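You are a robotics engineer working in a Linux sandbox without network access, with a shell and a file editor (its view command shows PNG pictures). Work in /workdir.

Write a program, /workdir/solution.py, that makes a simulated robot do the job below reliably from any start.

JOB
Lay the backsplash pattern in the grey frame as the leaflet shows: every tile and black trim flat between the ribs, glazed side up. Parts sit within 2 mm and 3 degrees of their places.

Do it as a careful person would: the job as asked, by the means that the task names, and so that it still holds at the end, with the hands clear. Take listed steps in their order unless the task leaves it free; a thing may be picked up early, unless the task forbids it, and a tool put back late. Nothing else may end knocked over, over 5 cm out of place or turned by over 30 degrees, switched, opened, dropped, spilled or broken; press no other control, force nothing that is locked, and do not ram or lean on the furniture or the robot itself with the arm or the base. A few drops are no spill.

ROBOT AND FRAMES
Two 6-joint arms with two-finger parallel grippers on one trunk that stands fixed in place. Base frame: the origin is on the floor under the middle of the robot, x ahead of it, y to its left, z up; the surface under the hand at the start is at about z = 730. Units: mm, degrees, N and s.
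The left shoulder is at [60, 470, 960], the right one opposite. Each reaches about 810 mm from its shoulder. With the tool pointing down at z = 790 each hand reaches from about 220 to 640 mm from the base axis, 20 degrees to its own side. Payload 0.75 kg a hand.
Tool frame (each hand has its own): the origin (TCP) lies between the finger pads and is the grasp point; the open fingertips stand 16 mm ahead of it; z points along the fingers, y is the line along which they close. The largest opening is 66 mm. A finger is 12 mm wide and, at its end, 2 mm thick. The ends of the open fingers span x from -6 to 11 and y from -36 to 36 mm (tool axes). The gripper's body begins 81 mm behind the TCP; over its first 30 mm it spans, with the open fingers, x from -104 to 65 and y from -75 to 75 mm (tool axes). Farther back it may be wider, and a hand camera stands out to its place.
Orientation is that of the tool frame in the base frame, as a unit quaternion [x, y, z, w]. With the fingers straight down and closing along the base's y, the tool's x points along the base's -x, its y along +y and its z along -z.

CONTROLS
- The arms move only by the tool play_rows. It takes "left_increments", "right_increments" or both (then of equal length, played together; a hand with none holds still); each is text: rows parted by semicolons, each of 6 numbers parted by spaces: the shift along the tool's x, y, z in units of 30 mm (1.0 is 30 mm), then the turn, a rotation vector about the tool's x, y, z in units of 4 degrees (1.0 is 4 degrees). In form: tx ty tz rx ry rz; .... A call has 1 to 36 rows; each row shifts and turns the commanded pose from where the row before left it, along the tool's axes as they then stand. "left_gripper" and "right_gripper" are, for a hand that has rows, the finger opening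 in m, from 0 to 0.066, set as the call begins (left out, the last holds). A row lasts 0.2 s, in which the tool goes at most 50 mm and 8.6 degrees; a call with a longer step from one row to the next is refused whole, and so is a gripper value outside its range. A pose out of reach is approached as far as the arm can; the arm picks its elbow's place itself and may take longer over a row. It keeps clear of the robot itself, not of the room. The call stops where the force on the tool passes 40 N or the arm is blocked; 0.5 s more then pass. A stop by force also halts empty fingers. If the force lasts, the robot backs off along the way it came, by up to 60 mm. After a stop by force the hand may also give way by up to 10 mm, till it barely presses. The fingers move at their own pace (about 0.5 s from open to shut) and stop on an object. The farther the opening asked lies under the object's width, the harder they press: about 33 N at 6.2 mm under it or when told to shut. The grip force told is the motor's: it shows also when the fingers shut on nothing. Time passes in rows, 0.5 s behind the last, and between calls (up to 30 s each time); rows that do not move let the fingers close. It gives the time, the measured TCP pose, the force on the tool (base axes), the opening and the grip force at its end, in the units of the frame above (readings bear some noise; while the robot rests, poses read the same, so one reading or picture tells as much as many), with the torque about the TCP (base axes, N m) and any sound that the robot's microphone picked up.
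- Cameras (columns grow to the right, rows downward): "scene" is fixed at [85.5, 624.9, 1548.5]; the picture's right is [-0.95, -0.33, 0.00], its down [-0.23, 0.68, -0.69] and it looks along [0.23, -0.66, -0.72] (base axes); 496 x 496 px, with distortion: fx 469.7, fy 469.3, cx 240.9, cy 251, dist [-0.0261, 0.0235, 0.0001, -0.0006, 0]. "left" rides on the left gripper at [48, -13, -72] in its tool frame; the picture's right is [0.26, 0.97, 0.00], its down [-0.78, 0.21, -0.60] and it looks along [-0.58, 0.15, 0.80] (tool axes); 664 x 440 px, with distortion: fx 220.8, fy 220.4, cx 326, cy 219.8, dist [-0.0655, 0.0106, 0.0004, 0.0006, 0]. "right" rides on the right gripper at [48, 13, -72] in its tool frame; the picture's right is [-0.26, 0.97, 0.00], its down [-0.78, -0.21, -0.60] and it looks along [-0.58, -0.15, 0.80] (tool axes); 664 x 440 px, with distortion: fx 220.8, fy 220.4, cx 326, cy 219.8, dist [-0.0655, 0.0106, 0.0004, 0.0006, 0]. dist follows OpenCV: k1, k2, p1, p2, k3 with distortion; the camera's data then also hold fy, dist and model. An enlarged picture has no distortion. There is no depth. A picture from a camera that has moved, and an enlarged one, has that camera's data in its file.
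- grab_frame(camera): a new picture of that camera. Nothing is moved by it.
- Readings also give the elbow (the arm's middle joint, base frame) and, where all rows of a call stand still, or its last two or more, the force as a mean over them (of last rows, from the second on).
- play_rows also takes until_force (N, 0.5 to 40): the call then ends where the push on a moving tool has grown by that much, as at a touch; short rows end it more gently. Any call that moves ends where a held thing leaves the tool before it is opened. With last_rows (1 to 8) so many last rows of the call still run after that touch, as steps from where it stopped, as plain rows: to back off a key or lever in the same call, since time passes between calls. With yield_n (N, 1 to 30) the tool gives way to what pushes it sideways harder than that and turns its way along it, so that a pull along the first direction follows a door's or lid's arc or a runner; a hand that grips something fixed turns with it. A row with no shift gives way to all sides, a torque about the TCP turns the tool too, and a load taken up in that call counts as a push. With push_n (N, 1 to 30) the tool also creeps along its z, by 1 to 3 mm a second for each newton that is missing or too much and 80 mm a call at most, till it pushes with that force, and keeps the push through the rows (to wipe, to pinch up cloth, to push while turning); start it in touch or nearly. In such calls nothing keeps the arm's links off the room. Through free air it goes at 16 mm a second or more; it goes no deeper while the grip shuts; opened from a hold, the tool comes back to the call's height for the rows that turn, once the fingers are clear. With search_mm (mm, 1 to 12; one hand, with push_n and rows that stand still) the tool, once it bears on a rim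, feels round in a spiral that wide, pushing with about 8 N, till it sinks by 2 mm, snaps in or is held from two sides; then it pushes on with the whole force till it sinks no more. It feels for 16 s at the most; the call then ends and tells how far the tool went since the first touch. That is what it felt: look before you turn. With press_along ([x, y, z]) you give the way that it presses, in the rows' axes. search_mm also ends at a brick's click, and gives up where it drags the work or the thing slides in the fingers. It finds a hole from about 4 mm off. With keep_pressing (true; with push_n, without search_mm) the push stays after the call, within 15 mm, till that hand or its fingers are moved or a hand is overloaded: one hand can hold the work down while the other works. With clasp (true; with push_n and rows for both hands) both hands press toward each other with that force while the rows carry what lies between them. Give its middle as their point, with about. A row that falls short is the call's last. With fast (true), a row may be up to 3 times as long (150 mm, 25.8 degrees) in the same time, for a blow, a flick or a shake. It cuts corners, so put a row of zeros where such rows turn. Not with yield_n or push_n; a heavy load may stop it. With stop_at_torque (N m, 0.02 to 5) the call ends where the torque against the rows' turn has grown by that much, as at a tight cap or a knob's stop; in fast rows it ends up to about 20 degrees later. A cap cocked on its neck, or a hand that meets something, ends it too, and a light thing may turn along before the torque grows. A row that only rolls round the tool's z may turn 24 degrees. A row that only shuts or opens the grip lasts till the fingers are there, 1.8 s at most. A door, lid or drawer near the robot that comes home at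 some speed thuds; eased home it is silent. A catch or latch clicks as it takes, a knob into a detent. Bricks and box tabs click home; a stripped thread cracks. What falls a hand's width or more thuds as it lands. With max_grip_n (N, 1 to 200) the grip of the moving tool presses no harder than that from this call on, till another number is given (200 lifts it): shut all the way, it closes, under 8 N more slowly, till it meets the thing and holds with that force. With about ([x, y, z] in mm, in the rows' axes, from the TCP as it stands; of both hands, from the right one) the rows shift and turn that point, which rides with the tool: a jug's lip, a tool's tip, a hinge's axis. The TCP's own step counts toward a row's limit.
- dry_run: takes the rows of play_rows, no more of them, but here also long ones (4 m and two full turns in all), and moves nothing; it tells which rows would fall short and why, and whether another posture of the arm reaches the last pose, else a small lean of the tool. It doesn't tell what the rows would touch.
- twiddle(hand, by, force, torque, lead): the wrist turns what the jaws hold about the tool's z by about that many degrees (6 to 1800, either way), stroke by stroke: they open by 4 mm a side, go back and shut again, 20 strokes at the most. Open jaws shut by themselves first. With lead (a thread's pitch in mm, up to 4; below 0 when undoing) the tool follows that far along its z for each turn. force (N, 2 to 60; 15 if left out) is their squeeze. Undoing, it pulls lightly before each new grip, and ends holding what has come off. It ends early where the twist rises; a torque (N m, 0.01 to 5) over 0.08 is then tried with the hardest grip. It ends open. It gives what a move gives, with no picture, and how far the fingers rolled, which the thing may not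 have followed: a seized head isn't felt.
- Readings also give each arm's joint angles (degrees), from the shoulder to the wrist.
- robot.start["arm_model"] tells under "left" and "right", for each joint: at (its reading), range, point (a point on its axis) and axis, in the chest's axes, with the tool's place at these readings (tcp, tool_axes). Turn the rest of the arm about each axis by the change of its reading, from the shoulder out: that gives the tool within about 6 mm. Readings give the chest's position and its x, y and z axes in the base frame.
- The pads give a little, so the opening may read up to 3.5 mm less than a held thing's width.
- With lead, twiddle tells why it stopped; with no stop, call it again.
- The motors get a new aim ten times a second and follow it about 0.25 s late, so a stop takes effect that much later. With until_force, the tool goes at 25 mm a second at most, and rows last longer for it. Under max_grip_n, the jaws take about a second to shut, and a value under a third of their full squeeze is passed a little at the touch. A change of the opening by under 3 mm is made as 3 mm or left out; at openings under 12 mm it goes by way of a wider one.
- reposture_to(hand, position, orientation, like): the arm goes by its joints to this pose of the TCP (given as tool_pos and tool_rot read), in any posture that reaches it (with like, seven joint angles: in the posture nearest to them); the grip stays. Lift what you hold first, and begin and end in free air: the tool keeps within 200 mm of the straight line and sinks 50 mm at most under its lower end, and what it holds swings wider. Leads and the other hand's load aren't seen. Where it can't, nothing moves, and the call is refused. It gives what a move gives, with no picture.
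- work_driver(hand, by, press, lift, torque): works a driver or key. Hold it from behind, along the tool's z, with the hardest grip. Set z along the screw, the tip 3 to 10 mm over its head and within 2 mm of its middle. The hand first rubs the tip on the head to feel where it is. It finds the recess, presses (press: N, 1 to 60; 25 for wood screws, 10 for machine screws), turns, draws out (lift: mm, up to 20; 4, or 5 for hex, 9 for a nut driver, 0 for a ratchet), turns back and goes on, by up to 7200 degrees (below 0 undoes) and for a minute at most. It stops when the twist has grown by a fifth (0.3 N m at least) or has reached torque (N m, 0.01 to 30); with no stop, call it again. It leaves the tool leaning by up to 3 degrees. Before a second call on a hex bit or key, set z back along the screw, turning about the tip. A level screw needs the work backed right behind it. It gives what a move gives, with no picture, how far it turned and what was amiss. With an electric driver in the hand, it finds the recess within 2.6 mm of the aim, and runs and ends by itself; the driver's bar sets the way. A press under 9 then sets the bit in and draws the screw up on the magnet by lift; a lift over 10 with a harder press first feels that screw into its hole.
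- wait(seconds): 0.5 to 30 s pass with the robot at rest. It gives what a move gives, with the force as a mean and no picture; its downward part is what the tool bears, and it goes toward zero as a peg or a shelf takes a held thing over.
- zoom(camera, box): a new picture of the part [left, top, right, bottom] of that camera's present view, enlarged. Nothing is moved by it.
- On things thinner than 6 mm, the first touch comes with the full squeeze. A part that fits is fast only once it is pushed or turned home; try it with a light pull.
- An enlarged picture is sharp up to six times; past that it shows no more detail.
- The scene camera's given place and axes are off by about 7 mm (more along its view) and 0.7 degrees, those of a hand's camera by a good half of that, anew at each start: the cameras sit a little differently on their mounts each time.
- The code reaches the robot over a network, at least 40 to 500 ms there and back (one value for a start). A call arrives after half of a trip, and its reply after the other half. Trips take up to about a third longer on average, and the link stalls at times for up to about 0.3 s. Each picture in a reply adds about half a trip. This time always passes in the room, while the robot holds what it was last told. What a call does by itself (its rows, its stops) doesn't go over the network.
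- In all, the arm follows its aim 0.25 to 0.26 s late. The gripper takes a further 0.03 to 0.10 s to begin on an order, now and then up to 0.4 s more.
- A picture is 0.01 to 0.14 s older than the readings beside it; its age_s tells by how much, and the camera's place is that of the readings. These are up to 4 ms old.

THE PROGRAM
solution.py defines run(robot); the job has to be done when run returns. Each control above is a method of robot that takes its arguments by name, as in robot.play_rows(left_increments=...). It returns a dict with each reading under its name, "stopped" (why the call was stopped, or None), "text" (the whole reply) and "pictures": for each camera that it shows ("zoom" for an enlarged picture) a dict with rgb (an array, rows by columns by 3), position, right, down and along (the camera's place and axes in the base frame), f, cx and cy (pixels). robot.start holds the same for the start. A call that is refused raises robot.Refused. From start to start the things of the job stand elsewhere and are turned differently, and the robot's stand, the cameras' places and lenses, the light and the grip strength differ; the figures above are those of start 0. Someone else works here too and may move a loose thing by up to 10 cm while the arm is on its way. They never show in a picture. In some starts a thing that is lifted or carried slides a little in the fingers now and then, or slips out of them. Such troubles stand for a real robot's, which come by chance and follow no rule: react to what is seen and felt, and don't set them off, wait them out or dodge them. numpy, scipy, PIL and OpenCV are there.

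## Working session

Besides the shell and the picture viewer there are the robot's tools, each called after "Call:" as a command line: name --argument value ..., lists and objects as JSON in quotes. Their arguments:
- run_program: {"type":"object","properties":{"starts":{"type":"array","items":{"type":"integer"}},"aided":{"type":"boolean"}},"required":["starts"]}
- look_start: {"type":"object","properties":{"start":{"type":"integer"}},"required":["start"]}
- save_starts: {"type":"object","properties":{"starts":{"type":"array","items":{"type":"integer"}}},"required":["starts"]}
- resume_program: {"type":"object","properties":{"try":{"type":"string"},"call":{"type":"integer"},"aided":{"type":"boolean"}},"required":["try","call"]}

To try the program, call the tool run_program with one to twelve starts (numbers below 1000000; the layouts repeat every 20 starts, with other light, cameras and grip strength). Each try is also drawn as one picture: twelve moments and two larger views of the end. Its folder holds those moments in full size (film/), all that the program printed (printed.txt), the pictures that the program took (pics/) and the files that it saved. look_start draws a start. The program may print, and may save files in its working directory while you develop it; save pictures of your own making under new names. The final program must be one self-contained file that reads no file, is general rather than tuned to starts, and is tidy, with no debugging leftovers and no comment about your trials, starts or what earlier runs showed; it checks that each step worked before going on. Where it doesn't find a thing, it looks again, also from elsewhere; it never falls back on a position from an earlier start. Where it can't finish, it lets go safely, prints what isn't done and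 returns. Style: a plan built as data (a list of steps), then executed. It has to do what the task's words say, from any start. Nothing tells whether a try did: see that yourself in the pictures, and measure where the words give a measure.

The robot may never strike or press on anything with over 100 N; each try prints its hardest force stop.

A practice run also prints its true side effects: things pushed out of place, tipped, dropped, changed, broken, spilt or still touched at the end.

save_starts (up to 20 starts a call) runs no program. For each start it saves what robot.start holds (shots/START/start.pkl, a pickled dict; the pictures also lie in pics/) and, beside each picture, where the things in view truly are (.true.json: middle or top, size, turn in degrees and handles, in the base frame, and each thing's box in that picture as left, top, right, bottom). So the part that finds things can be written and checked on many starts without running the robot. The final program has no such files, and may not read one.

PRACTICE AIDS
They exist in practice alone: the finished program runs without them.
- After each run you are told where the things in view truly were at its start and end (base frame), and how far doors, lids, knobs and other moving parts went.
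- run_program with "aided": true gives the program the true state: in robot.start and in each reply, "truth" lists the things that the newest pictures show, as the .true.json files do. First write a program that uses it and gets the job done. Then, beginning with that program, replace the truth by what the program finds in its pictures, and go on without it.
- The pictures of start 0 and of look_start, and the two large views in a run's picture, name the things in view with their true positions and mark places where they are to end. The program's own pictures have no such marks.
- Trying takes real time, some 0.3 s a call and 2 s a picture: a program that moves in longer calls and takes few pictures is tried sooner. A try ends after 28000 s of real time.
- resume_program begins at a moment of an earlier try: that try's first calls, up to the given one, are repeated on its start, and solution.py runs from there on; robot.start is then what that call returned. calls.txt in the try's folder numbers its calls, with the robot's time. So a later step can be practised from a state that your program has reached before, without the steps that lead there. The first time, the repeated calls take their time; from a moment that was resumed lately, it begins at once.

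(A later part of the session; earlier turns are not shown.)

```bash
cd /workdir/dev; cat src/50_plan.py
```

```text
# ---------------------------------------------------------------- choosing grips

HAND_BULK = np.vstack([box_corners((-100, 65), (-75, 75), (-81, -111)), box_corners((-45, 45), (-95, 95), (-115,)),
                       box_corners((-50, 50), (-50, 50), (-HAND,))])
HAND_UNDERSIDE = np.vstack([box_corners(np.linspace(-104, 65, 8), (-75, -55, -30, 0, 30, 55, 75), (-81,)),
                            box_corners(np.linspace(-104, 65, 8), (-75, 75), (-98,)),
                            box_corners((-45, -15, 15, 45), (-95, 95), (-115,))])
FINGER_OUTSIDE = np.array([corner + height * np.array(edge) for height in (0, 6, 14)
                           for corner, edge in ((TIP_OUTER, EDGE_OUTER), (TIP_FAR + (0, 1.7, 0), (-0.37, 0.44, -1)))])
FINGER_SHANK = np.vstack([box_corners((-20, 30), (26,), (-55,)),
                          [TIP_OUTER + height * EDGE_OUTER for height in (22, 34, 46, 58)]])
PICK_HOVER, LAY_HOVER, CARRY_CLEARANCE = 32.0, 19.0, 14.0
# A shove starts with the middle of the fingertips this far from the part, and touches it after the run-up.
SHOVE_START, RUN_UP = 12.0, 7.0
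LEANS = (0, 8, 16, 22, 27, 31, 35, 38)
# Where one hand holds a fallen part out to the other, and at which headings.
MEETING, MEETING_YAWS = np.array([380.0, 0.0, 850.0]), (-30, 0, 30)
HANDOVER_COST, RETRY_COST = 40.0, 25.0
LINE_OF_SIGHT = np.array([-0.2, 0.0, 0.98])


def both_fingers(points, opening):
    return np.vstack([on_finger(points, sign, opening) for sign in (1, -1)])


def clear_of_trunk(arm, pose, opening=FULL_OPENING, margin=0.0):
    if min(pose[0, 3], pose[0, 3] - HAND * pose[0, 2]) > BASE_FRONT + 160 + margin:
        return True
    as_read = forward(arm.side, arm.joints_for(pose))
    low = apply(as_read, np.vstack([both_fingers(np.vstack([FINGER_SHANK, FINGER_OUTSIDE]), opening), HAND_UNDERSIDE]))
    return (apply(as_read, HAND_BULK)[:, 0].min() > CHEST_FRONT + margin
            and not np.any((low[:, 0] < BASE_FRONT + margin) & (low[:, 2] < BASE_TOP)))


def viewpoint(arm, target, distance, yaws, slant):
    """A pose within reach from which the camera sees the target in the clear part of its picture, with the hand at
    about one of these yaws and leaning by about the slant. It backs off as far as it must to stay above the parts."""
    bearing = np.degrees(np.arctan2(*(target - shoulder(arm.side))[1::-1]))
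    turns = {yaw: wrap(bearing - yaw) for yaw in yaws}
    options = [(abs(lean - slant) + abs(turn) * (0.1 + 0.5 * swing), yaw + swing * turn, lean)
               for yaw, turn in turns.items() for lean in range(-20, 55, 5) for swing in (0, 0.25, 0.5, 0.75, 1)]
    for _, yaw, lean in sorted(options):
        pose = tool_pose(target, yaw, lean) @ motion(*-camera_mount(arm.side)[:3, 3] - distance * LINE_OF_SIGHT)
        lacking = max(0.0, FLOOR_Z + 45 - apply(pose, [TIP, *HAND_UNDERSIDE])[:, 2].min())
        pose = pose @ motion(*lacking / (pose[2, :3] @ LINE_OF_SIGHT) * LINE_OF_SIGHT)
        if arm.reaches(pose, 4) and clear_of_trunk(arm, pose, margin=30):
            return pose
    return None


@dataclass(frozen=True)
class Grip:
    """Where the fingers come down at a part: the tool's lean along the part and its roll across it, how far off the
    middle and how deep the fingertips are, and their opening."""
    lean: float
    roll: float
    offset: float
    depth: float
    opening: float
    cost: float

    @cached_property
    def tool(self):
        """The tool's pose in the part's."""
        pose = motion(rx=self.roll) @ tool_pose((0, 0, 0), lean=self.lean)
        (x, y, _), lowest = apply(pose, TIP), apply(pose, [TIP_NEAR, TIP_FAR])[:, 2].min()
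        return shifted(pose, (self.offset - x, -y, -lowest - self.depth))


def pinches(part, leans, rolls, offsets, depths, rooms):
    """Grips across the part's width, which come down wider than it by the room."""
    return [Grip(lean, roll, offset, depth, part.size[1] + room,
                 abs(lean) + 2 * abs(roll) + 0.25 * abs(offset) + 400 / depth ** 2 + 5 * (14 - room))
            for lean, roll, offset, depth, room in itertools.product(leans, rolls, offsets, depths, rooms)]


def laying_grips(part):
    """Shallow grips, which keep the fingers above the ribs and the laid tiles."""
    return pinches(part, LEANS, (0,), (0, -30) if part.is_trim else (0,), (6.5 if part.is_trim else 5.0,), (14,))


def fetching_grips(part):
    """Grips for merely moving a part, also one that lies close to the robot or to other parts, or leans on them."""
    aside = 12 if part.shape == "square" else 25
    offsets = (-aside,) if part.fallen else (0, aside, -aside)
    depths = (8.0, 5.0, 3.5) if not part.is_trim else (6.0,) if part.fallen else (11.0, 6.5)
    leans = LEANS + (-15, -25) if tilt(part.pose) > 12 else LEANS
    grips = pinches(part, leans, (0,), offsets, depths, (14, 8))
    if part.is_trim:
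        grips += pinches(part, (0, 16, 27, 35), (10, -10, 15, -15, 20, -20, 26, -26), offsets[:1], depths[-1:], (8,))
    elif part.stray:
        grips += pinches(part, (0, 22, 38, 44), (5, -5, 9, -9), offsets, (7.0,), (8,))
    return grips


def taking_grips(part, sign):
    """Grips for taking a part from the other hand, whose fingers are toward its x (sign -1) or away from it."""
    if part.is_trim:
        return pinches(part, (0, -16 * sign), (0,), (30 * sign,), (9.0,), (26,))
    return pinches(part, (20 * sign, 35 * sign), (0,), (12 * sign,), (7.5,), (21,))


def shoving_grips(part, half_length, sign):
    """The fingertips behind a part that is to go along its x (sign 1) or against it. Behind a tile they are spread,
    unless the hand is rolled. A hand that leans over the part starts farther off."""
    depths = (part.size[2] / 2 + 1,) if part.is_trim else (7.0, 3.5)
    return [Grip(sign * lean, roll, -sign * (half_length + SHOVE_START + max(0, -10 - lean) * depth / 25), depth,
                 0.0 if roll or part.is_trim else 20.0, abs(lean - 20) / 2 + abs(roll) + 400 / depth ** 2)
            for lean in (-30, -20, -10, 0, 10, 20, 30, 38) for roll in (0, 12, -12, 24, -24) for depth in depths]


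@dataclass
class Entry:
    """How a part enters its place: tipped, one corner first, and then drawn toward that corner of the ribs."""
    seat: np.ndarray
    toward: np.ndarray
    roll: float
    pitch: float
    slack: np.ndarray

    @property
    def direction(self):
        """Toward which corner of the frame the part is drawn."""
        return tuple(np.round(self.seat[:2, :2] @ self.toward))

    def corner(self, part):
        return part.size * (*self.toward / 2, -1)

    def pose(self, part, gap):
        """The part's pose in the frame with its low corner this far from home: along, across and above."""
        corner = self.corner(part)
        return (self.seat @ motion(*corner + np.multiply(gap, (*-self.toward, 1)), -self.toward[1] * self.roll,
                                   self.toward[0] * self.pitch) @ motion(*-corner))


def by_glaze(part):
    """The pose of a fallen part's glazed face in that of its upper face."""
    _, width, height = part.size
    if part.is_trim:
        return motion(0, part.fallen * width / 2, -height / 2, rx=-90 * part.fallen)
    return motion(z=-height, rx=180)


def meetings(part, side):
    """Poses in which this hand may hold a fallen part out to the other: rolled so that the glaze faces it."""
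    sign = SIDES[side]
    if part.is_trim:
        turns = [motion(rx=-35 * sign) @ motion(rz=180 * (part.fallen == sign))]
    else:
        turns = [motion(z=60, rx=-roll * sign) @ motion(rz=90 * sign) for roll in (60, 75, 90, 105)]
    return [motion(*MEETING, rz=yaw) @ turn for yaw in MEETING_YAWS for turn in turns]


@dataclass
class Step:
    """What one arm does with a part, which is turned so against its grip: lay it by an entry, put it down at a pose,
    stand it up with the other arm's step, shove it by a distance, or clear it away from another part."""
    cost: float
    arm: Arm
    part: Part
    grip: Grip
    turn: float
    action: str = None
    target: object = None


def cheapest(steps, count=None):
    return sorted((step for step in steps if step.cost < np.inf), key=lambda step: step.cost)[:count]


@dataclass
class Planner:
    """Chooses arms and grips that are within reach and clear of everything, for the parts as they lie."""
    arms: list
    frame: np.ndarray
    board: np.ndarray
    parts: list
    failures: Counter

    def others(self, part):
        return [other for other in self.parts if other is not part]

    def headroom(self, points):
        """How far the lowest of these points is above the board and the ribs."""
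        return (points[:, 2] - np.where(over_frame(self.frame, points), self.frame[2, 3] + RIB_HEIGHT, BOARD_Z)).min()

    def covers(self, part, place):
        """Whether a loose part lies over this place."""
        spots = Part(place.colour, place.shape, None).grid(-2)
        return not part.place and part.spans(apply(self.frame @ place.pose, spots)).any()

    def strain(self, arm, part, pose, grip, laying=False):
        """How awkward the grip is with the part at this pose; infinite if it is out of reach or not clear."""
        tool = pose @ grip.tool
        joints = arm.joints_for(tool)
        if not (tool[2, 2] < -0.2 and within_limits(joints, 1) and arm.reaches(raised(tool, PICK_HOVER), 0.5)
                and clear_of_trunk(arm, tool, grip.opening)):
            return np.inf
        body = apply(tool, HAND_UNDERSIDE)
        tips = [both_fingers(FINGER_OUTSIDE, width) for width in (min(part.size[1], grip.opening), grip.opening)]
        if self.headroom(body) < 8 or self.headroom(apply(tool, np.vstack(tips))) < (-4 if laying else 1):
            return np.inf
        fingers = apply(tool, np.vstack([both_fingers(FINGER_SHANK, part.size[1]), *([] if laying else tips)]))
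        lowest = body[:, 2].min()
        for other in self.others(part):
            near = norm(other.pose[:2, 3] - tool[:2, 3]) < other.size[0] / 2 + 90
            low = lowest < other.pose[2, 3] + 25
            if near and other.contains(fingers, 1).any() or low and other.contains(body, 6).any():
                return np.inf
        _, lift, elbow, _, _, spin = joints
        return abs(spin) / 15 + max(0.0, 55 - elbow) + 2 * max(0.0, lift - 64)

    def takes(self, arm, part, pose, grips, turns=None):
        """The ways in which the arm can come down at the part if it lies at this pose, the cheapest first."""
        return cheapest(Step(grip.cost + RETRY_COST * self.failures[arm.side, grip]
                             + self.strain(arm, part, pose @ motion(rz=turn), grip), arm, part, grip, turn)
                        for grip in grips for turn in turns or part.turns)

    def fetches(self, arm, part):
        """The ways to take the part as it lies, each with the best depth and opening."""
        steps = self.takes(arm, part, part.pose, fetching_grips(part))
        return cheapest({(step.grip.lean, step.grip.roll, step.grip.offset, part.fallen and step.turn): step
                         for step in steps[::-1]}.values())

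    def entries(self, part, place):
        """The ways into a place, with their costs. A trim is laid sticking out over the rib at one end."""
        length, width, height = SIZES[place.shape]
        laid = [other for other in self.parts if other.place]
        if any(self.covers(other, place) for other in self.others(part)):
            return
        for turn, end, side in itertools.product(part.turns, (1, -1), (1, -1)):
            seat, toward = place.pose @ motion(rz=turn), np.array([end, side])

            def taken(xs, ys):
                spots = apply(self.frame @ seat, box_corners(xs, ys, (6 - height,)))
                return any(other.contains(spots).any() for other in laid)

            low_side, high_side = (taken((-length / 4, length / 4), (y * (width / 2 + 8),)) for y in (side, -side))
            high_end = taken((-end * (length / 2 + 8),), (0,))
            if not part.is_trim:
                slack = np.array([1.5 if high_end else 3.5, 3.0 - high_side])
                for roll in (10, 13, 17, 21)[high_side:]:
                    yield (1.5 * (roll - 10) + 15 * high_end + 130 * low_side,
                           Entry(seat, toward, roll, np.degrees(3.8 / length), slack))
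            elif seat[:2, 1] @ seat[:2, 3] * side < 0 and not high_end:
                for roll, out in itertools.product((12, 15, 18, 22), (18, 0.2 * length, 0.35 * length)):
                    yield (2 * (roll - 12) + 0.1 * out + 6 * (end < 0),
                           Entry(seat, toward, roll, np.degrees(RIB_HEIGHT / (length - out)), np.array([out, 4.0])))

    def ways_in(self, arm, part, place):
        """For each grip with which this arm can lay the part: the cost of the best entry, the grip and that entry."""
        entries = sorted(((cost + RETRY_COST * self.failures[arm.side, entry.direction], entry)
                          for cost, entry in self.entries(part, place)), key=first)
        ways = []
        for grip in laying_grips(part):
            best = (np.inf, grip, None)
            for cost, entry in entries:
                if cost < best[0]:
                    cost += self.strain(arm, part, self.frame @ entry.pose(part, (*entry.slack, 0)), grip, laying=True)
                    best = min(best, (cost, grip, entry), key=first)
            ways.append(best)
        return sorted((way for way in ways if way[0] < np.inf), key=lambda way: way[0] + way[1].cost)

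    def lays(self, arm, part, pose, ways):
        """The steps that take the part from this pose into its place."""
        return cheapest(replace(step, cost=step.cost + cost + norm((pose - self.frame)[:2, 3]) / 100,
                                action="lay", target=entry)
                        for cost, grip, entry in ways for step in self.takes(arm, part, pose, [grip]))

    def rests_on_board(self, part, shifts=(40, 30, 20, 60, 90)):
        """Free poses on the board for the part: a little farther out, or beside the frame, the nearest first."""
        spots = [motion(part.pose[0, 3] + shift, part.pose[1, 3], rz=heading(part.pose)) for shift in shifts]
        spots += sorted((self.board @ motion(x, sign * y) for x in (-45, -110, 20) for y in range(205, 390, 35)
                         for sign in (1, -1) if part.is_trim or not shifts),
                        key=lambda spot: norm((spot - part.pose)[:2, 3]))
        for spot in spots:
            pose = raised(spot, BOARD_Z + part.size[2] - spot[2, 3])
            surroundings = apply(pose, part.grid(8))
            if (on_board(self.board, surroundings, margin=35).all() and not over_frame(self.frame, surroundings).any()
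                    and not any(other.spans(surroundings).any() for other in self.others(part))):
                yield 0, pose

    def rests(self, part, arms):
        """Poses in which the part stands firm and level on the ribs and the laid tiles. Each comes with a cost, for
        how much of its outline would not show against tiles of its own colour."""
        others = self.others(part)
        support = np.vstack([apply(self.frame, RIB_POINTS), *(apply(other.pose, other.grid(-3)) for other in others)])
        obstacles = [other for other in others if other.is_trim or not other.place]
        size, surroundings = part.size, part.grid(12)
        rim = sample_lines(rectangle(*size[:2] + 12), 8.0, 0.0)[0]
        yaws, step = ((0, 90), 24) if part.is_trim else (range(0, 90 if part.shape == "square" else 180, 15), 12)
        spots = [self.frame @ motion(x, y, rz=yaw)
                 for x in range(-72, 73, step) for y in range(-120, 121, step) for yaw in yaws]
        for spot in sorted(spots, key=lambda spot: max(norm(spot[:2, 3] - shoulder(arm.side)[:2]) for arm in arms)):
            below = apply(inv(spot), support)
            margins = (np.abs(below[:, :2]) - size[:2] / 2).max(1)
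            height = below[margins < 12, 2].max(initial=0.0)
            firm = below[(margins < -1) & (below[:, 2] > height - 2), :2].astype(np.float32)
            if len(firm) < 3 or cv2.pointPolygonTest(cv2.convexHull(firm), (0.0, 0.0), True) < min(8, size[1] / 5):
                continue
            blended = sum(other.spans(apply(spot, rim)).mean() for other in others if other.colour == part.colour)
            if (blended < 0.4 and on_board(self.board, apply(spot, rim)).all()
                    and not any(other.spans(apply(spot, surroundings)).any() for other in obstacles)):
                yield 80 * blended, raised(spot, height + size[2])

    def handovers(self, fetches, taker, ways):
        """Steps that fetch a part and put it down, farther out on the board or on the frame, for the taker to lay."""
        giver, part, best = fetches[0].arm, fetches[0].part, []
        rests = itertools.chain(self.rests_on_board(part), self.rests(part, (giver, taker)))
        for count, (rest_cost, rest) in enumerate(rests):
            if count > (60 if best else 300):
                break
            for lay, fetch in itertools.product(self.lays(taker, part, rest, ways)[:1], fetches):
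                swing = abs(wrap(heading(rest) - heading(part.pose), 180)) * part.is_trim
                cost = HANDOVER_COST + rest_cost + fetch.cost + lay.cost + swing / 4
                if not (best and best[0].cost < cost + 5):
                    best = cheapest(best + [
                        replace(fetch, cost=cost + put.cost, action="put_down", target=rest @ motion(rz=put.turn))
                        for put in self.takes(giver, part, rest, [replace(fetch.grip, roll=0, cost=0)])], 1)
        return best

    def set_asides(self, fetch):
        """The step, if there is one, that goes on from a fetch to put the part down on a free spot beside the frame."""
        part = fetch.part
        puts = (replace(fetch, cost=fetch.cost + put.cost, action="put_down", target=rest @ motion(rz=put.turn))
                for _, rest in self.rests_on_board(part, ()) if not part.spans(rest[:3, 3], 25)
                for put in self.takes(fetch.arm, part, rest, [replace(fetch.grip, roll=0)]))
        return list(itertools.islice(puts, 1))

    def stand_ups(self, part, place):
        """Steps that hold a fallen part out to the other hand, which takes it by its sides and puts it down."""
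        standing, steps = replace(part, fallen=0), []
        then = replace(self, parts=[*self.others(part), standing])
        grips = {0: taking_grips(standing, 1), 180: taking_grips(standing, -1)}
        for giver, taker in itertools.permutations(self.arms):
            offers = []
            for fetch in self.fetches(giver, part):
                held = replace(part, fallen=-part.fallen if fetch.turn == 180 else part.fallen)
                for meeting, turn in itertools.product(meetings(held, giver.side), grips):
                    cost = fetch.cost + self.strain(giver, part, meeting, replace(fetch.grip, roll=0))
                    takes = then.takes(taker, standing, meeting @ by_glaze(held), grips[turn], [turn])
                    offers += [replace(fetch, cost=cost + take.cost, target=(meeting, take)) for take in takes]
            for offer in cheapest(offers, 1):
                meeting, take = offer.target
                puts = [put for layer in self.arms
                        for put in then.handovers([take], layer, then.ways_in(layer, standing, place)[:3])]
                steps += [replace(offer, cost=offer.cost + put.cost, action="stand_up", target=(meeting, put))
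                          for put in puts or then.set_asides(replace(take, cost=take.cost + 3 * HANDOVER_COST))]
        return steps

    def shoves(self, part, way, distance):
        """Steps that shove the part this far, at this angle to its length."""
        steps = []
        for arm, sign in itertools.product(self.arms, (1, -1)):
            turn = (way + 90 - 90 * sign) % 360
            grips = shoving_grips(part, part.size[way // 90 % 2] / 2, sign)
            goal = part.pose @ motion(rz=turn) @ motion(sign * (RUN_UP + distance))
            steps += [replace(step, cost=step.cost + self.strain(arm, part, goal, step.grip, laying=True),
                              action="shove", target=sign * distance)
                      for step in self.takes(arm, part, part.pose, grips, [turn])]
        return cheapest(steps)

    def shoves_home(self, part, place):
        """Steps for a part that is nearly in its place: a shove from the side on which it rides on a rib. Once
        its other side is down between the ribs, it is pushed until it stops."""
        offsets = part.offsets_from(self.frame @ place.pose)
        if part.fallen or np.any(np.abs(offsets) > ((150, 4, 12) if part.is_trim else (9, 9, 9))):
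            return []
        options = []
        for way in (0, 180) if part.is_trim else (0, 90, 180, 270):
            ahead = motion(rz=way)[:3, 0]
            leading = part.corners()[::2] @ ahead > 0
            distance = -(offsets @ ahead).mean()
            options.append((distance + offsets[~leading, 2].mean() - offsets[leading, 2].mean(), way,
                            distance + (PLAY + 3 if offsets[leading, 2].min() < 3 else 1)))
        return self.shoves(part, *max(options)[1:])

    def shoves_clear(self, part):
        """Steps that shove a part, which no grip fits, away from what hems it in, or along it and past its end."""
        if any(self.fetches(arm, part) for arm in self.arms):
            return []
        grips = fetching_grips(part)
        longest = max(50.0, 0.6 * part.size[0])
        lengthwise = (0.38 * part.size[0], longest) if part.is_trim else (80, 120, 170, 230)
        shifts = [*itertools.product((15, 30, 50), (0, 90, 180, 270)), *itertools.product(lengthwise, (0, 180))]
        for easy_or_all, (distance, way) in itertools.product((grips[:12], grips), shifts):
            goal = part.pose @ motion(*distance * motion(rz=way)[:3, 0])
            if not over_frame(self.frame, apply(goal, part.grid())).any():
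                goal = motion(*goal[:2, 3], BOARD_Z + part.size[2], rz=heading(goal))
            if (not any(other.contains(apply(goal, part.grid(-2, -4))).any() for other in self.others(part))
                    and self.headroom(apply(goal, part.grid(-2, -part.size[2]))) > -RIB_HEIGHT - 3
                    and any(self.takes(arm, part, goal, easy_or_all) for arm in self.arms)):
                steps = self.shoves(part, way, min(distance, longest) + 2)
                if steps:
                    return steps
        return []

    def clears(self, part):
        """Steps that take away a loose part on which this one leans, or which hems it in."""
        spots, steps = apply(part.pose, part.grid()), []
        for other, arm in itertools.product(self.others(part), self.arms):
            closeness = not other.place and other.spans(spots, 2).mean() + other.spans(spots, 12).mean()
            for fetch in self.fetches(arm, other)[:4] if closeness else ():
                steps += [replace(put, cost=put.cost - 100 * closeness, action="clear_away", target=(put.target, part))
                          for put in self.set_asides(fetch)]
        return cheapest(steps)

    def steps(self, parts, place):
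        """Steps that bring one of these parts nearer to this place, the cheapest first."""
        upright = [part for part in parts if not part.fallen]
        if not upright:
            return cheapest(step for part in parts for step in self.stand_ups(part, place))
        ways = {arm: self.ways_in(arm, upright[0], place) for arm in self.arms}
        steps = [step for arm in self.arms for part in upright for step in self.lays(arm, part, part.pose, ways[arm])]
        for giver in self.arms:
            takers = [arm for arm in self.arms if ways[arm] and all(
                HANDOVER_COST + ways[arm][0][0] + ways[arm][0][1].cost + 10 < step.cost for step in steps)]
            nearest = sorted(upright, key=lambda part: abs(norm(part.pose[:3, 3] - shoulder(giver.side)) - 450))
            fetches = takers and next(filter(None, (self.fetches(giver, part) for part in nearest)), None)
            for taker in takers if fetches else ():
                steps += self.handovers(fetches, taker, ways[taker][:3])
        return cheapest(steps)

    def next_step(self, place):
        """The best step toward filling a place, or None. A stray part comes first, as it may be in the way."""
        loose = [part for part in self.parts if part.kind == place.kind and not part.place]
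        loose = [part for part in loose if self.covers(part, place)] or loose
        loose = [part for part in loose if not any(other.contains(apply(part.pose, part.grid(-4, 6))).any()
                                                   for other in self.others(part))] or loose
        strays = [part for part in loose if part.stray]
        choices = [*((self.shoves_home, part, place) for part in strays if self.failures["shove"] < 3),
                   (self.steps, strays, place), *itertools.product((self.shoves_clear, self.clears), strays),
                   (self.steps, loose, place), *itertools.product((self.shoves_clear, self.clears), loose)]
        return next((step for options, *arguments in choices for step in options(*arguments)), None)
```

```bash
cd /workdir/dev; cat src/20_arm.py
```

```text
# ---------------------------------------------------------------- the arms

SIDES = {"left": 1, "right": -1}
ELBOW_OFFSET, UPPER_ARM, FOREARM, HAND = 59.55, 300.0, 300.0, 199.7
# The wrist stays this near to the shoulder, since a straight elbow may flip over.
STRETCH = 600.0
DOWN = np.diag([-1.0, 1.0, -1.0, 1.0])
FULL_OPENING = 66.0
# The middle between the fingertips, in the tool frame, and the height at which it crosses the board when empty.
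TIP, TRAVEL_Z = np.array([2.9, 0.0, 17.3]), 815.0
# The robot keeps its hands in front of its chest, and their low parts in front of its base.
CHEST_FRONT, BASE_FRONT, BASE_TOP = 125.0, 183.0, 840.0
# How far the command leads each joint (friction and sag), turning backward and forward.
JOINT_LEAD = np.array([[-0.1, -2.1, -0.65, -0.12, -0.25, -0.05], [0.1, -0.4, -0.05, 0.0, 0.1, 0.2]])


def shoulder(side):
    return np.array([60.0, 470.0 * SIDES[side], 960.0])


def forward(side, joints):
    """The tool's pose at these joint angles."""
    waist, lift, elbow, roll, bend, spin = joints
    return (motion(*shoulder(side), rz=waist) @ motion(ry=lift) @ motion(ELBOW_OFFSET, 0, UPPER_ARM, ry=elbow)
            @ motion(z=FOREARM, rz=roll) @ motion(ry=bend) @ motion(rz=spin) @ motion(z=HAND))


def inverse(side, pose):
    """The joint angles for a tool pose; out of reach they give a stretched arm."""
    wrist = pose[:3, 3] - HAND * pose[:3, 2] - shoulder(side)
    upper, crank = np.hypot(ELBOW_OFFSET, UPPER_ARM), np.arctan2(ELBOW_OFFSET, UPPER_ARM)
    fold = np.arccos(np.clip((wrist @ wrist - upper ** 2 - FOREARM ** 2) / (2 * upper * FOREARM), -1, 1))
    lift = (np.arctan2(norm(wrist[:2]), wrist[2]) - crank
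            - np.arctan2(FOREARM * np.sin(fold), upper + FOREARM * np.cos(fold)))
    waist, lift, elbow = np.degrees([np.arctan2(wrist[1], wrist[0]), lift, crank + fold])
    rest = (motion(rz=waist) @ motion(ry=lift + elbow))[:3, :3].T @ pose[:3, :3]
    return np.r_[waist, lift, elbow, np.degrees([np.arctan2(rest[1, 2], rest[0, 2]), np.arccos(min(1.0, rest[2, 2])),
                                                 np.arctan2(rest[2, 1], -rest[2, 0])])]


def wrist_room(joints):
    """How many degrees the wrist is bent beyond the straight line where it would flip over."""
    roll, bend = np.radians(joints[3]), joints[4]
    return bend * (np.cos(roll) + 0.7 * abs(np.sin(roll))) - 12


def within_limits(joints, margin):
    _, lift, elbow, _, bend, spin = joints
    return (lift < 68 - margin and 30 + 2 * margin < elbow < 165 and bend < 122 - margin and abs(spin) < 165
            and wrist_room(joints) > 0)


def tool_pose(position, yaw=0.0, lean=0.0):
    """The tool pointing down, turned by yaw, with the wrist leaning toward the camera's side."""
    return motion(*position, rz=yaw) @ DOWN @ motion(ry=-lean)


def lean_of(pose):
    """The rotation vector by which the tool leans away from straight down."""
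    axis = np.cross(pose[:3, 2], (0, 0, 1))
    return axis / max(norm(axis), 1e-9) * tilt(pose)


def yaw_of(pose):
    """The tool's yaw if it were set straight down."""
    return heading(motion(0, 0, 0, *-lean_of(pose)) @ pose @ DOWN)


def parking(side):
    return tool_pose((340, 440 * SIDES[side], 930))


def reading(reply, side):
    pose = motion(*reply[side + "_tool_pos"])
    pose[:3, :3] = Rotation.from_quat(reply[side + "_tool_rot"]).as_matrix()
    return pose


class Arm:
    """One arm. It takes true poses and allows for the joints' offsets, sag and friction."""

    def __init__(self, robot, side):
        self.robot, self.side = robot, side
        self.offsets = np.zeros(6)
        self.mount_error = np.zeros(6)
        self.grey = None
        self.leads = JOINT_LEAD.copy()
        self.turning = np.zeros(6, int)
        self.command, self.adrift = reading(robot.start, side), True
        self.read(robot.start)

    def read(self, reply):
        self.joints = inverse(self.side, reading(reply, self.side))
        self.opening = reply[self.side + "_opening"]

    @property
    def pose(self):
        return forward(self.side, self.joints + self.offsets)

    @property
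    def lead(self):
        return inverse(self.side, self.command) - self.joints

    def joints_for(self, pose):
        """The joint readings for a true pose, or for one drawn toward the shoulder if the arm would overstretch."""
        x, y, z = pose[:3, 3] - HAND * pose[:3, 2] - shoulder(self.side)
        excess = max(0.0, 1 - np.sqrt(max(STRETCH ** 2 - z ** 2, 1.0)) / np.hypot(x, y))
        return inverse(self.side, shifted(pose, (-excess * x, -excess * y, 0))) - self.offsets

    def reaches(self, pose, margin=0.0):
        return within_limits(self.joints_for(pose), margin)

    def line(self, start, goal, step):
        """Poses on a straight line. The hand turns the way that keeps its wrist off the stop, and does not flip it."""
        def chart(pose):
            yaw, bearing = yaw_of(pose), inverse(self.side, pose)[0]
            return np.r_[pose[:3, 3], bearing + wrap(yaw - bearing), apply(motion(rz=-yaw), lean_of(pose))[:2]]

        begin, end = chart(start), chart(goal)
        count = int(max(norm((end - begin)[:3]) / step, norm((end - begin)[3:]) / 6.5)) + 1
        poses = [motion(*point[:3], rz=point[3]) @ motion(rx=point[4], ry=point[5]) @ DOWN
                 for point in np.linspace(begin, end, count + 1)[1:]]
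        for pose in poses[:-1]:
            upright = -min(0.0, wrist_room(self.joints_for(pose)))
            sideways = motion(rz=inverse(self.side, pose)[0])[:3, 1]
            pose[:3, :3] = motion(0, 0, 0, *sideways * upright)[:3, :3] @ pose[:3, :3]
            pose[2, 3] += 0.7 * upright
        return poses

    def play(self, commands, opening=None, **options):
        """Sends the command through these poses (as the motors read them); returns why it stopped, if it did.
        After a stop or a row out of reach the robot sets the command anew, and it is no longer known exactly."""
        rows = []
        for command in commands:
            whole = twist(inv(self.command) @ command)
            count = int(max(norm(whole[:3]) / 48, norm(whole[3:]) / 8.4)) + 1
            for left in range(count, 0, -1):
                step = twist(inv(self.command) @ command) / left
                self.command = self.command @ motion(*step)
                rows.append(" ".join(f"{value:.5f}" for value in step / (30, 30, 30, 4, 4, 4)))
        if opening is not None:
            options[self.side + "_gripper"] = float(np.clip(opening, 0, FULL_OPENING)) / 1000
        for done in range(0, len(rows), 36):
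            options[self.side + "_increments"] = ";".join(rows[done:done + 36])
            reply = self.robot.play_rows(**options)
            self.read(reply)
            if reply["stopped"] or "out of reach" in reply["text"]:
                self.command, self.adrift = reading(reply, self.side), True
                return reply["stopped"]
        return None

    def move(self, *waypoints, step=32.0, learn=0.15, **options):
        """Moves through true poses. In free air it also learns, at this rate, how far each joint trails."""
        start, joints, lead, commands = self.pose, self.joints, self.lead, []
        for goal in waypoints:
            for pose in self.line(start, goal, step):
                change = self.joints_for(pose) - joints
                moving = np.abs(change) > 0.03
                self.turning = np.where(moving, change > 0, self.turning)
                lead = np.where(moving, self.leads[self.turning, range(6)], lead)
                joints = np.where(moving, joints + change, joints)
                commands.append(forward(self.side, joints + lead))
            start = goal
        driven = np.abs(joints - self.joints) > 0.25
        stopped = self.play(commands, **options)
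        if learn and not self.adrift:
            lesson = driven * np.clip(self.lead - self.leads[self.turning, range(6)], -0.8, 0.8)
            self.leads += 0.15 * lesson
            self.leads[self.turning, range(6)] += learn * lesson
        return stopped

    def travel(self, goal, height=TRAVEL_Z, load=(TIP,), farthest=np.inf, **options):
        """Goes up, across and down, with a pause at the corners, which the trailing arm would cut. On the way across,
        the load (points in the tool frame) stays above the height, and its low parts stay between the robot's base
        and the farthest x."""
        def lifted(pose):
            pose = raised(pose, max(0.0, height - apply(pose, load)[:, 2].min()))
            xs = [x for x, _, z in apply(pose, load) if z < BASE_TOP] or [BASE_FRONT]
            return shifted(pose, (np.clip(0, BASE_FRONT - min(xs), farthest - max(xs)), 0, 0))

        start, end = lifted(self.pose), lifted(goal)
        if self.adrift:
            self.regain(start)
        across = map(lifted, self.line(start, end, 40))
        stopped = self.move(start, start, start, *across, end, end, goal, step=45, **options)
        if self.adrift and not stopped:
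            self.regain(end)
            stopped = self.move(end, goal)
        return stopped

    def regain(self, pose):
        """Makes the command known again, in the free air above this pose."""
        self.move(raised(pose, 25))
        with suppress(self.robot.Refused):
            self.reposture(raised(pose, 25))

    def settle(self, goal, tolerance, tries=6):
        """Comes down on the goal until the fingertips are within the tolerance (level, vertical, angle) of it."""
        aim = goal
        for attempt in range(tries):
            if attempt:
                self.move(raised(aim, 8), step=6, learn=0.3)
            if self.move(aim, step=6, learn=0.35) or self.adrift or self.is_at(goal, tolerance):
                return
            aim = raised(aim, np.clip(0.3 * (apply(goal, TIP) - apply(self.pose, TIP))[2], -0.6, 1.0))

    def is_at(self, goal, tolerance):
        miss = apply(goal, TIP) - apply(self.pose, TIP)
        angle = norm(twist(inv(self.pose) @ goal)[3:])
        return bool(np.all(np.array([norm(miss[:2]), abs(miss[2]), angle]) <= tolerance))

    def reposture(self, goal):
        """Goes to a pose by the joints, after which the command is known exactly."""
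        joints = self.joints_for(goal) + self.leads.mean(0)
        command = forward(self.side, joints)
        self.read(self.robot.reposture_to(
            hand=self.side, position=command[:3, 3].tolist(),
            orientation=Rotation.from_matrix(command[:3, :3]).as_quat().tolist(),
            like=np.insert(joints * ((-1, 1, 1, -1, 1, -1) if self.side == "left" else 1), 2, 0).tolist()))
        self.command, self.adrift = command, False

    def grip(self, opening):
        self.play([self.command], opening)

    def back_off(self, opening):
        """Lets go of what the other hand holds too."""
        self.grip(opening)
        self.move(self.pose @ motion(z=-60), step=12, learn=0)

    def relax(self):
        """Stops pressing on whatever the hand touches."""
        self.play([forward(self.side, self.joints + self.leads.mean(0))])
```

```bash
cd /workdir/dev; cat src/70_hand.py src/80_run.py
```

```text
# ---------------------------------------------------------------- handling

class Hand:
    """An arm at work on one step toward filling a place."""

    def __init__(self, cell, step, place, failures):
        self.cell, self.step, self.part, self.place, self.failures = cell, step, step.part, place, failures
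        self.arm = cell.use(step.arm.side)
        self.frame, self.origin, self.in_tool = cell.frame, None, None

    def work(self):
        part = self.part
        if not part.stray and (part.is_trim or self.step.action == "shove"):
            self.cell.inspect(part, spread(10, 8, 1, 0.1, 0.1, 3), self.arm.side, slants=(0,))
        part.pose = part.pose @ motion(rz=self.step.turn)
        part.fallen *= -1 if self.step.turn == 180 else 1
        getattr(self, self.step.action)()

    @property
    def holds(self):
        return abs(self.arm.opening - (self.part.size[1] - 1)) < 2.5 + abs(self.step.grip.roll) / 8

    def tool_for(self, pose):
        return pose @ inv(self.in_tool)

    def grasp(self, height=0.0):
        return self.part.pose @ motion(z=height) @ self.step.grip.tool

    def follow(self):
        if self.in_tool is not None:
            self.part.pose = self.arm.pose @ self.in_tool

    def move(self, *waypoints, **options):
        stopped = self.arm.move(*waypoints, **options)
        self.follow()
        if stopped:
            raise Failure(f"the {self.arm.side} arm stopped: {stopped}")

    def carry(self, goal):
        """Carries the part just above all that lies on the board, and short of the leaflet."""
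        tops = [apply(other.pose, other.corners())[:, 2].max() for other in self.cell.others(self.part)]
        load = np.vstack([apply(self.in_tool, self.part.corners()), HAND_UNDERSIDE])
        farthest = max(self.cell.board[0, 3], self.cell.frame[0, 3]) + BOARD_AHEAD
        try:
            self.cell.travel(self.arm, goal, height=max(tops) + CARRY_CLEARANCE, load=load, farthest=farthest)
        finally:
            self.follow()

    def fit(self, view, pose, doubt):
        """The pose in the camera of the part, which lies in the hand's shadow."""
        if self.part.face == "white":
            view = view.brightened(apply(pose, self.part.grid(-8)))
        return fit_part(view, self.part, pose, doubt, self.cell.others(self.part))

    def approach(self):
        """Comes down toward the part, measuring it on the way. A trim is too narrow to show how far away it is, so
        the frame beside it is measured too."""
        cell, part = self.cell, self.part
        cell.travel(self.arm, self.grasp(PICK_HOVER), opening=max(self.step.grip.opening, part.size[1] + 8))
        for height, shift in ((PICK_HOVER, 8), (12, 3)):
            if height < PICK_HOVER:
                self.move(self.grasp(height))
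            view = cell.look(self.arm, "pick")
            if part.is_trim or part.stray:
                cell.see_frame(view)
            tip = 0.7 + part.stray
            doubt = spread(3, shift, 0.6, 0.1, 0.15, 2) if part.is_trim else spread(shift, shift, 3, tip, tip, 3)
            fit = self.fit(view, view.from_base @ part.pose, doubt)
            say("part", fit.agreeing, fit.visible, "moved", twist(inv(view.from_base @ part.pose) @ fit.pose), fit.information[0, 0].round())  # DEV
            if fit.support > 0.55 and fit.agreeing >= 20:
                part.pose = inv(view.from_base) @ fit.pose
            elif height == PICK_HOVER or fit.visible > 40:
                raise Failure("the part is no longer where it was seen")

    def come_down(self):
        self.part.stray = True
        self.arm.settle(self.grasp(), (2.5, 1.2, 2.0))
        say("grasp miss", twist(inv(self.grasp()) @ self.arm.pose))  # DEV
        if not self.arm.is_at(self.grasp(), (5.0, 2.5, 4.0)):
            self.failures[self.arm.side, self.step.grip] += 1
            raise Failure("the fingers did not come down beside the part")

    def take_hold(self):
        """Notes how the part sits between the shut fingers, whose pads line it up."""
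        held = inv(self.arm.pose) @ self.part.pose
        self.in_tool = motion(held[0, 3], 0, held[2, 3], ry=np.degrees(np.arctan2(-held[0, 2], -held[2, 2]))) @ DOWN

    def pick(self):
        arm = self.arm
        self.approach()
        self.come_down()
        arm.grip(0)
        if not self.holds:
            self.failures[arm.side, self.step.grip] += 1
            raise Failure("the fingers did not get hold of the part")
        self.take_hold()
        self.origin = arm.pose
        self.move(raised(arm.pose, 25))
        self.see_held(self.cell.look(arm, "lifted"), spread(2, 0.7, 1.2, 1, 1.2, 1))

    def see_held(self, view, doubt):
        """Corrects how the part sits between the fingers. A tile has slid farther than the doubt allows only if that
        fits the picture clearly better."""
        pose = view.from_tool @ self.in_tool
        fit = self.fit(view, pose, spread(1, 0.7, 0.3, 0.7, 0.7, 0.7) if self.part.is_trim else doubt)
        if fit.support < 0.88 and not self.part.is_trim:
            slid = self.fit(view, pose, spread(2, 0.7, 4, 1, 4, 1))
            fit = slid if slid.agreeing > fit.agreeing + 0.12 * slid.visible else fit
        say("held", fit.agreeing, fit.visible, "moved", twist(inv(view.from_tool @ self.in_tool) @ fit.pose), self.arm.opening)  # DEV
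        if fit.support > 0.5:
            self.in_tool = inv(view.from_tool) @ fit.pose
        self.follow()

    def look(self, tag="", at_part=True):
        """Measures the frame, and the held part in the same picture; false if the frame does not show in it."""
        if not self.holds:
            raise Failure("the part has left the fingers")
        view = self.cell.look(self.arm, tag)
        if at_part:
            self.see_held(view, spread(0.5, 0.4, 0.5, 0.4, 0.8, 0.4))
        frame = self.cell.see_frame(view)
        self.frame = self.cell.frame if frame is None else frame
        self.follow()
        return frame is not None

    def release(self):
        self.arm.grip(self.part.size[1] + (10 if self.part.is_trim else 8))
        self.in_tool = None
        self.arm.move(raised(self.arm.pose, 35), step=12, learn=0)

    def let_go(self):
        """After a failure: puts back what is still held, and comes clear."""
        if self.in_tool is not None and self.holds:
            with suppress(Failure):
                self.carry(raised(self.origin, LAY_HOVER))
                self.move(self.origin, step=6, learn=0)
        if self.in_tool is None:
            self.arm.move(raised(self.arm.pose, 3), learn=0)
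        self.release()

    def set_down(self, pose):
        """Lowers the held part until it stands at this pose, and lets go."""
        self.carry(raised(self.tool_for(pose), LAY_HOVER))
        self.look("rest")
        self.arm.settle(raised(self.tool_for(pose), 6), (3.0, 2.0, 1.5), tries=2)
        self.move(raised(self.tool_for(pose), -1.5), learn=0, step=3)
        self.release()
        self.part.pose = pose

    def put_down(self):
        self.pick()
        self.set_down(self.step.target)

    def clear_away(self):
        rest, hemmed_in = self.step.target
        self.pick()
        self.set_down(rest)
        self.cell.look_for(hemmed_in)

    def stand_up(self):
        """Holds a fallen part out to the other hand, which takes it by its sides and puts it down glaze up."""
        cell, part, giver, (meeting, step) = self.cell, self.part, self.arm, self.step.target
        taker = step.arm
        self.pick()
        self.carry(tool_pose(MEETING + (40, 130 * SIDES[giver.side], -25), yaw_of(self.tool_for(meeting))))
        self.carry(self.tool_for(meeting))
        self.look("meeting")
        upright = part.pose @ by_glaze(part) @ motion(rz=step.turn)
        cell.travel(taker, upright @ step.grip.tool @ motion(z=-45), opening=step.grip.opening)
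        cell.see_frame(cell.look(taker, "taker"))
        taker.move(upright @ step.grip.tool, step=8)
        say("taker miss", twist(inv(upright @ step.grip.tool) @ taker.pose), taker.adrift); cell.look(taker, "taking")  # DEV
        taker.grip(0)
        say("taker", taker.opening, giver.opening)  # DEV
        if abs(taker.opening - step.part.size[1]) > 3:
            self.failures[giver.side, self.step.grip] += 1
            taker.back_off(step.grip.opening)
            cell.use(giver.side)
            raise Failure("the other hand did not get hold of the part")
        giver.back_off(part.size[1] + 24)
        self.arm, self.step, part.pose, part.fallen = taker, step, upright, 0
        part.fallen = step.part.fallen  # DEV
        self.take_hold()
        self.origin = self.tool_for(step.target)
        cell.use(taker.side)
        self.look("taken")
        self.set_down(step.target)

    def shove(self):
        """Pushes the part along with the fingertips, and looks where it has got to."""
        cell, arm, part, distance = self.cell, self.arm, self.part, self.step.target
        ahead = part.pose[:3, 0] * np.sign(distance)
        self.failures["shove"] += 1
        cell.travel(arm, self.grasp(PICK_HOVER), opening=self.step.grip.opening)
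        cell.see_frame(cell.look(arm, "shove"))
        self.come_down()
        end = shifted(self.grasp(), ahead * (abs(distance) + RUN_UP))
        self.move(shifted(end, -ahead * min(abs(distance), 12)), step=5, learn=0)
        self.move(end, step=2, learn=0)
        say("shoved", twist(inv(end) @ arm.pose)[:3], arm.lead)  # DEV
        self.move(shifted(arm.pose, -4 * ahead), shifted(arm.pose, (0, 0, 35) - 8 * ahead), step=8, learn=0)
        part.pose = shifted(part.pose, ahead * abs(distance)) @ motion(rz=-self.step.turn)
        seat = part.nearest_turn(cell.frame @ self.place.pose)
        if norm((part.pose - seat)[:3, 3]) < 12:
            part.pose = seat
            cell.check_seat(part, self.place, side=arm.side, along=abs(distance) / 6)
        else:
            cell.inspect(part, spread(10, 10, 3, 0.1 if part.is_trim else 4, 2, 8), arm.side)

    def tool_at(self, gap):
        return self.tool_for(self.frame @ self.step.target.pose(self.part, gap))

    def gap(self):
        """How far the part is from home in its corner of the ribs: along, across and above."""
        entry = self.step.target
        corner = entry.corner(self.part)
        edge = np.array([corner, corner * (-1, 1, 1)])
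        gaps = (apply(inv(self.frame @ entry.seat) @ self.part.pose, edge) - edge) * (*-entry.toward, 1)
        if self.part.is_trim:
            return gaps.mean(0) - (0, 0, self.part.size[0] / 2 * np.radians(entry.pitch))
        return np.array([gaps[0, 0], gaps[:, 1].max(), gaps[:, 2].min()])

    def land(self):
        """Lowers the part beside its corner of the ribs."""
        slack = self.step.target.slack
        self.arm.settle(self.tool_at((*slack, 9)), (1.5, 2.0, 0.8), tries=3)
        self.follow()
        say("gap above", self.gap())  # DEV
        self.move(self.tool_at((*slack, 0.5)), step=4, learn=0)
        self.look("landed", at_part=not self.part.is_trim)
        say("gap landed", self.gap(), twist(inv(self.frame @ self.step.target.pose(self.part, (0, 0, 0))) @ self.part.pose)[3:], self.arm.lead)  # DEV

    def insert_tile(self):
        """Lands a tile and slides it home in small steps, barely touching. True once a picture shows it there."""
        self.land()
        home, urge = np.array([0.5, 0.5, 2.2]), np.zeros(3)
        for _ in range(10):
            gap = self.gap()
            if gap[:2].min() < -3:
                return False
            if np.all(gap < home):
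                self.look("seated")
                say("gap seated", self.gap())  # DEV
                if np.all(self.gap() < home + 0.3) and self.gap()[:2].min() > -3:
                    return True
                continue
            apart = gap > home
            aim = np.where(apart, np.maximum(gap - 3, -0.7) - urge, np.clip(gap, -1.3, 0) - 0.2)
            aim[2] = min(0.8 - urge[2], max(gap[2], -1) + 0.5)
            if gap[2] > 4 and urge[2] < 2:
                aim[:2] = np.clip(gap[:2], 1.2, self.step.target.slack)
            self.move(self.tool_at(aim), step=3, learn=0)
            stuck = apart & (self.gap() > gap - 0.4)
            urge = np.where(stuck, np.minimum(urge + 0.8, 3.2), urge * apart / 2)
            home += 0.15 * stuck
            say("gap", self.gap(), "aimed", aim, twist(inv(self.frame @ self.step.target.pose(self.part, gap)) @ self.part.pose)[3:], self.arm.lead)  # DEV
        return False

    def insert_trim(self):
        """Lands a trim and draws it across, against the inner rib. True if it has sunk in there."""
        along = self.step.target.slack[0]
        self.move(self.tool_at((*self.step.target.slack, LAY_HOVER + 14)))
        self.land()
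        for across, height in ((-3, -1), (-4.5, -2), (-6, -2)):
            self.move(self.tool_at((along, 2, height)), self.tool_at((along, across, height)), step=1.5, learn=0)
            say("gap across", self.gap(), twist(inv(self.frame @ self.step.target.seat) @ self.part.pose), self.arm.lead)  # DEV
            home = -2.5 < self.gap()[1] < 2.2 and self.gap()[2] < 2.2
            if home:
                break
        self.arm.relax()
        return home

    def lookout(self):
        """The tool's pose above the place. A trim is held farther in, where it stands out against the tiles."""
        along, across = self.step.target.slack
        if not self.part.is_trim:
            return self.tool_at((along, across, LAY_HOVER))
        poses = [self.tool_at((along, inward, LAY_HOVER + 18)) for inward in (-40, -25, 0)]
        usable = (pose for pose in poses if self.arm.reaches(pose, 1) and clear_of_trunk(self.arm, pose, 14))
        return next(usable, poses[-1])

    def lay(self):
        """Puts the part into its place, lets go and looks how it lies."""
        cell, part, entry = self.cell, self.part, self.step.target
        self.pick()
        for attempt in range(2):
            if part.is_trim or not attempt:
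                self.carry(self.lookout())
                if not self.look("hover"):
                    raise Failure("the frame is no longer where it was seen")
            if self.insert_trim() if part.is_trim else self.insert_tile():
                break
        self.release()
        self.failures[self.arm.side, entry.direction] += 1
        self.failures["shove"] = 0
        if part.is_trim:
            part.pose = cell.frame @ replace(entry, roll=0).pose(part, (entry.slack[0], 0, 0))
            cell.check_seat(part, self.place, side=self.arm.side, along=4)
        else:
            part.pose = cell.frame @ entry.seat
            cell.check_seat(part, self.place, cell.look(self.arm, "laid"), self.arm.side)


# ---------------------------------------------------------------- the plan

def fill(cell, place):
    """Brings a part to this place, and starts afresh from whatever goes wrong on the way."""
    failures, trouble = Counter(), "it does not lie flat"
    while not cell.is_filled(place):
        failures["rounds"] += 1
        if failures["rounds"] > 16:
            raise Failure(trouble)
        step = Planner(list(cell.arms.values()), cell.frame, cell.board, cell.parts, failures).next_step(place)
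        if step is None:
            failures["plan"] += 1
            if failures["plan"] > 2:
                raise Failure(f"no part for the {place.name} is within reach")
            cell.look_for(*(part for part in cell.parts if part.kind == place.kind and not part.place))
            continue
        g = step.grip; say("STEP", place.name, step.action, step.arm.side, f"{g.lean}/{g.roll}/{g.offset}/{g.depth}", "call", cell.robot.n, (step.target.toward, step.target.roll, round(heading(step.target.seat)), step.target.slack[0]) if step.action == "lay" else step.target if step.action == "shove" else "")  # DEV
        hand = Hand(cell, step, place, failures)
        try:
            hand.work()
        except (Failure, cell.robot.Refused) as failure:
            trouble = str(failure)
            print(f"{place.name}: {trouble}")
            hand.let_go()
            cell.look_for(step.part)


def fill_outward(cell, places):
    """Fills a row from the robot's midline outward, so that the places hardest to reach have no neighbours yet."""
    for place in sorted(places, key=lambda place: abs((cell.frame @ place.pose)[1, 3])):
        fill(cell, place)


def check_pattern(cell):
    """Looks at every laid part once more, and lays again any that is out of its place."""
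    for place in PLACES:
        part = next(part for part in cell.parts if part.place == place)
        try:
            if cell.check_seat(part, place, None if part.is_trim else cell.look_at(part.pose[:3, 3], 140)):
                continue
        except Failure:
            cell.look_for(part)
        fill(cell, place)


PLAN = [("find the frame", Cell.calibrate, ()),
        ("find the parts", Cell.survey, ()),
        ("lay the far row of tiles", fill_outward, (LEAFLET[0],)),
        *((f"lay the {place.name}", fill, (place,)) for place in itertools.chain(*LEAFLET[1:])),
        ("check the pattern", check_pattern, ())]


def run(robot):
    cell = Cell(robot)
    for number, (name, action, arguments) in enumerate(PLAN):
        try:
            action(cell, *arguments)
            checkpoint(cell, number)  # DEV
        except (Failure, robot.Refused) as failure:
            print(f"Could not {name}: {failure}. Not done: {', '.join(step[0] for step in PLAN[number:])}.")
            break
    for arm in cell.arms.values():
        arm.travel(parking(arm.side))
```

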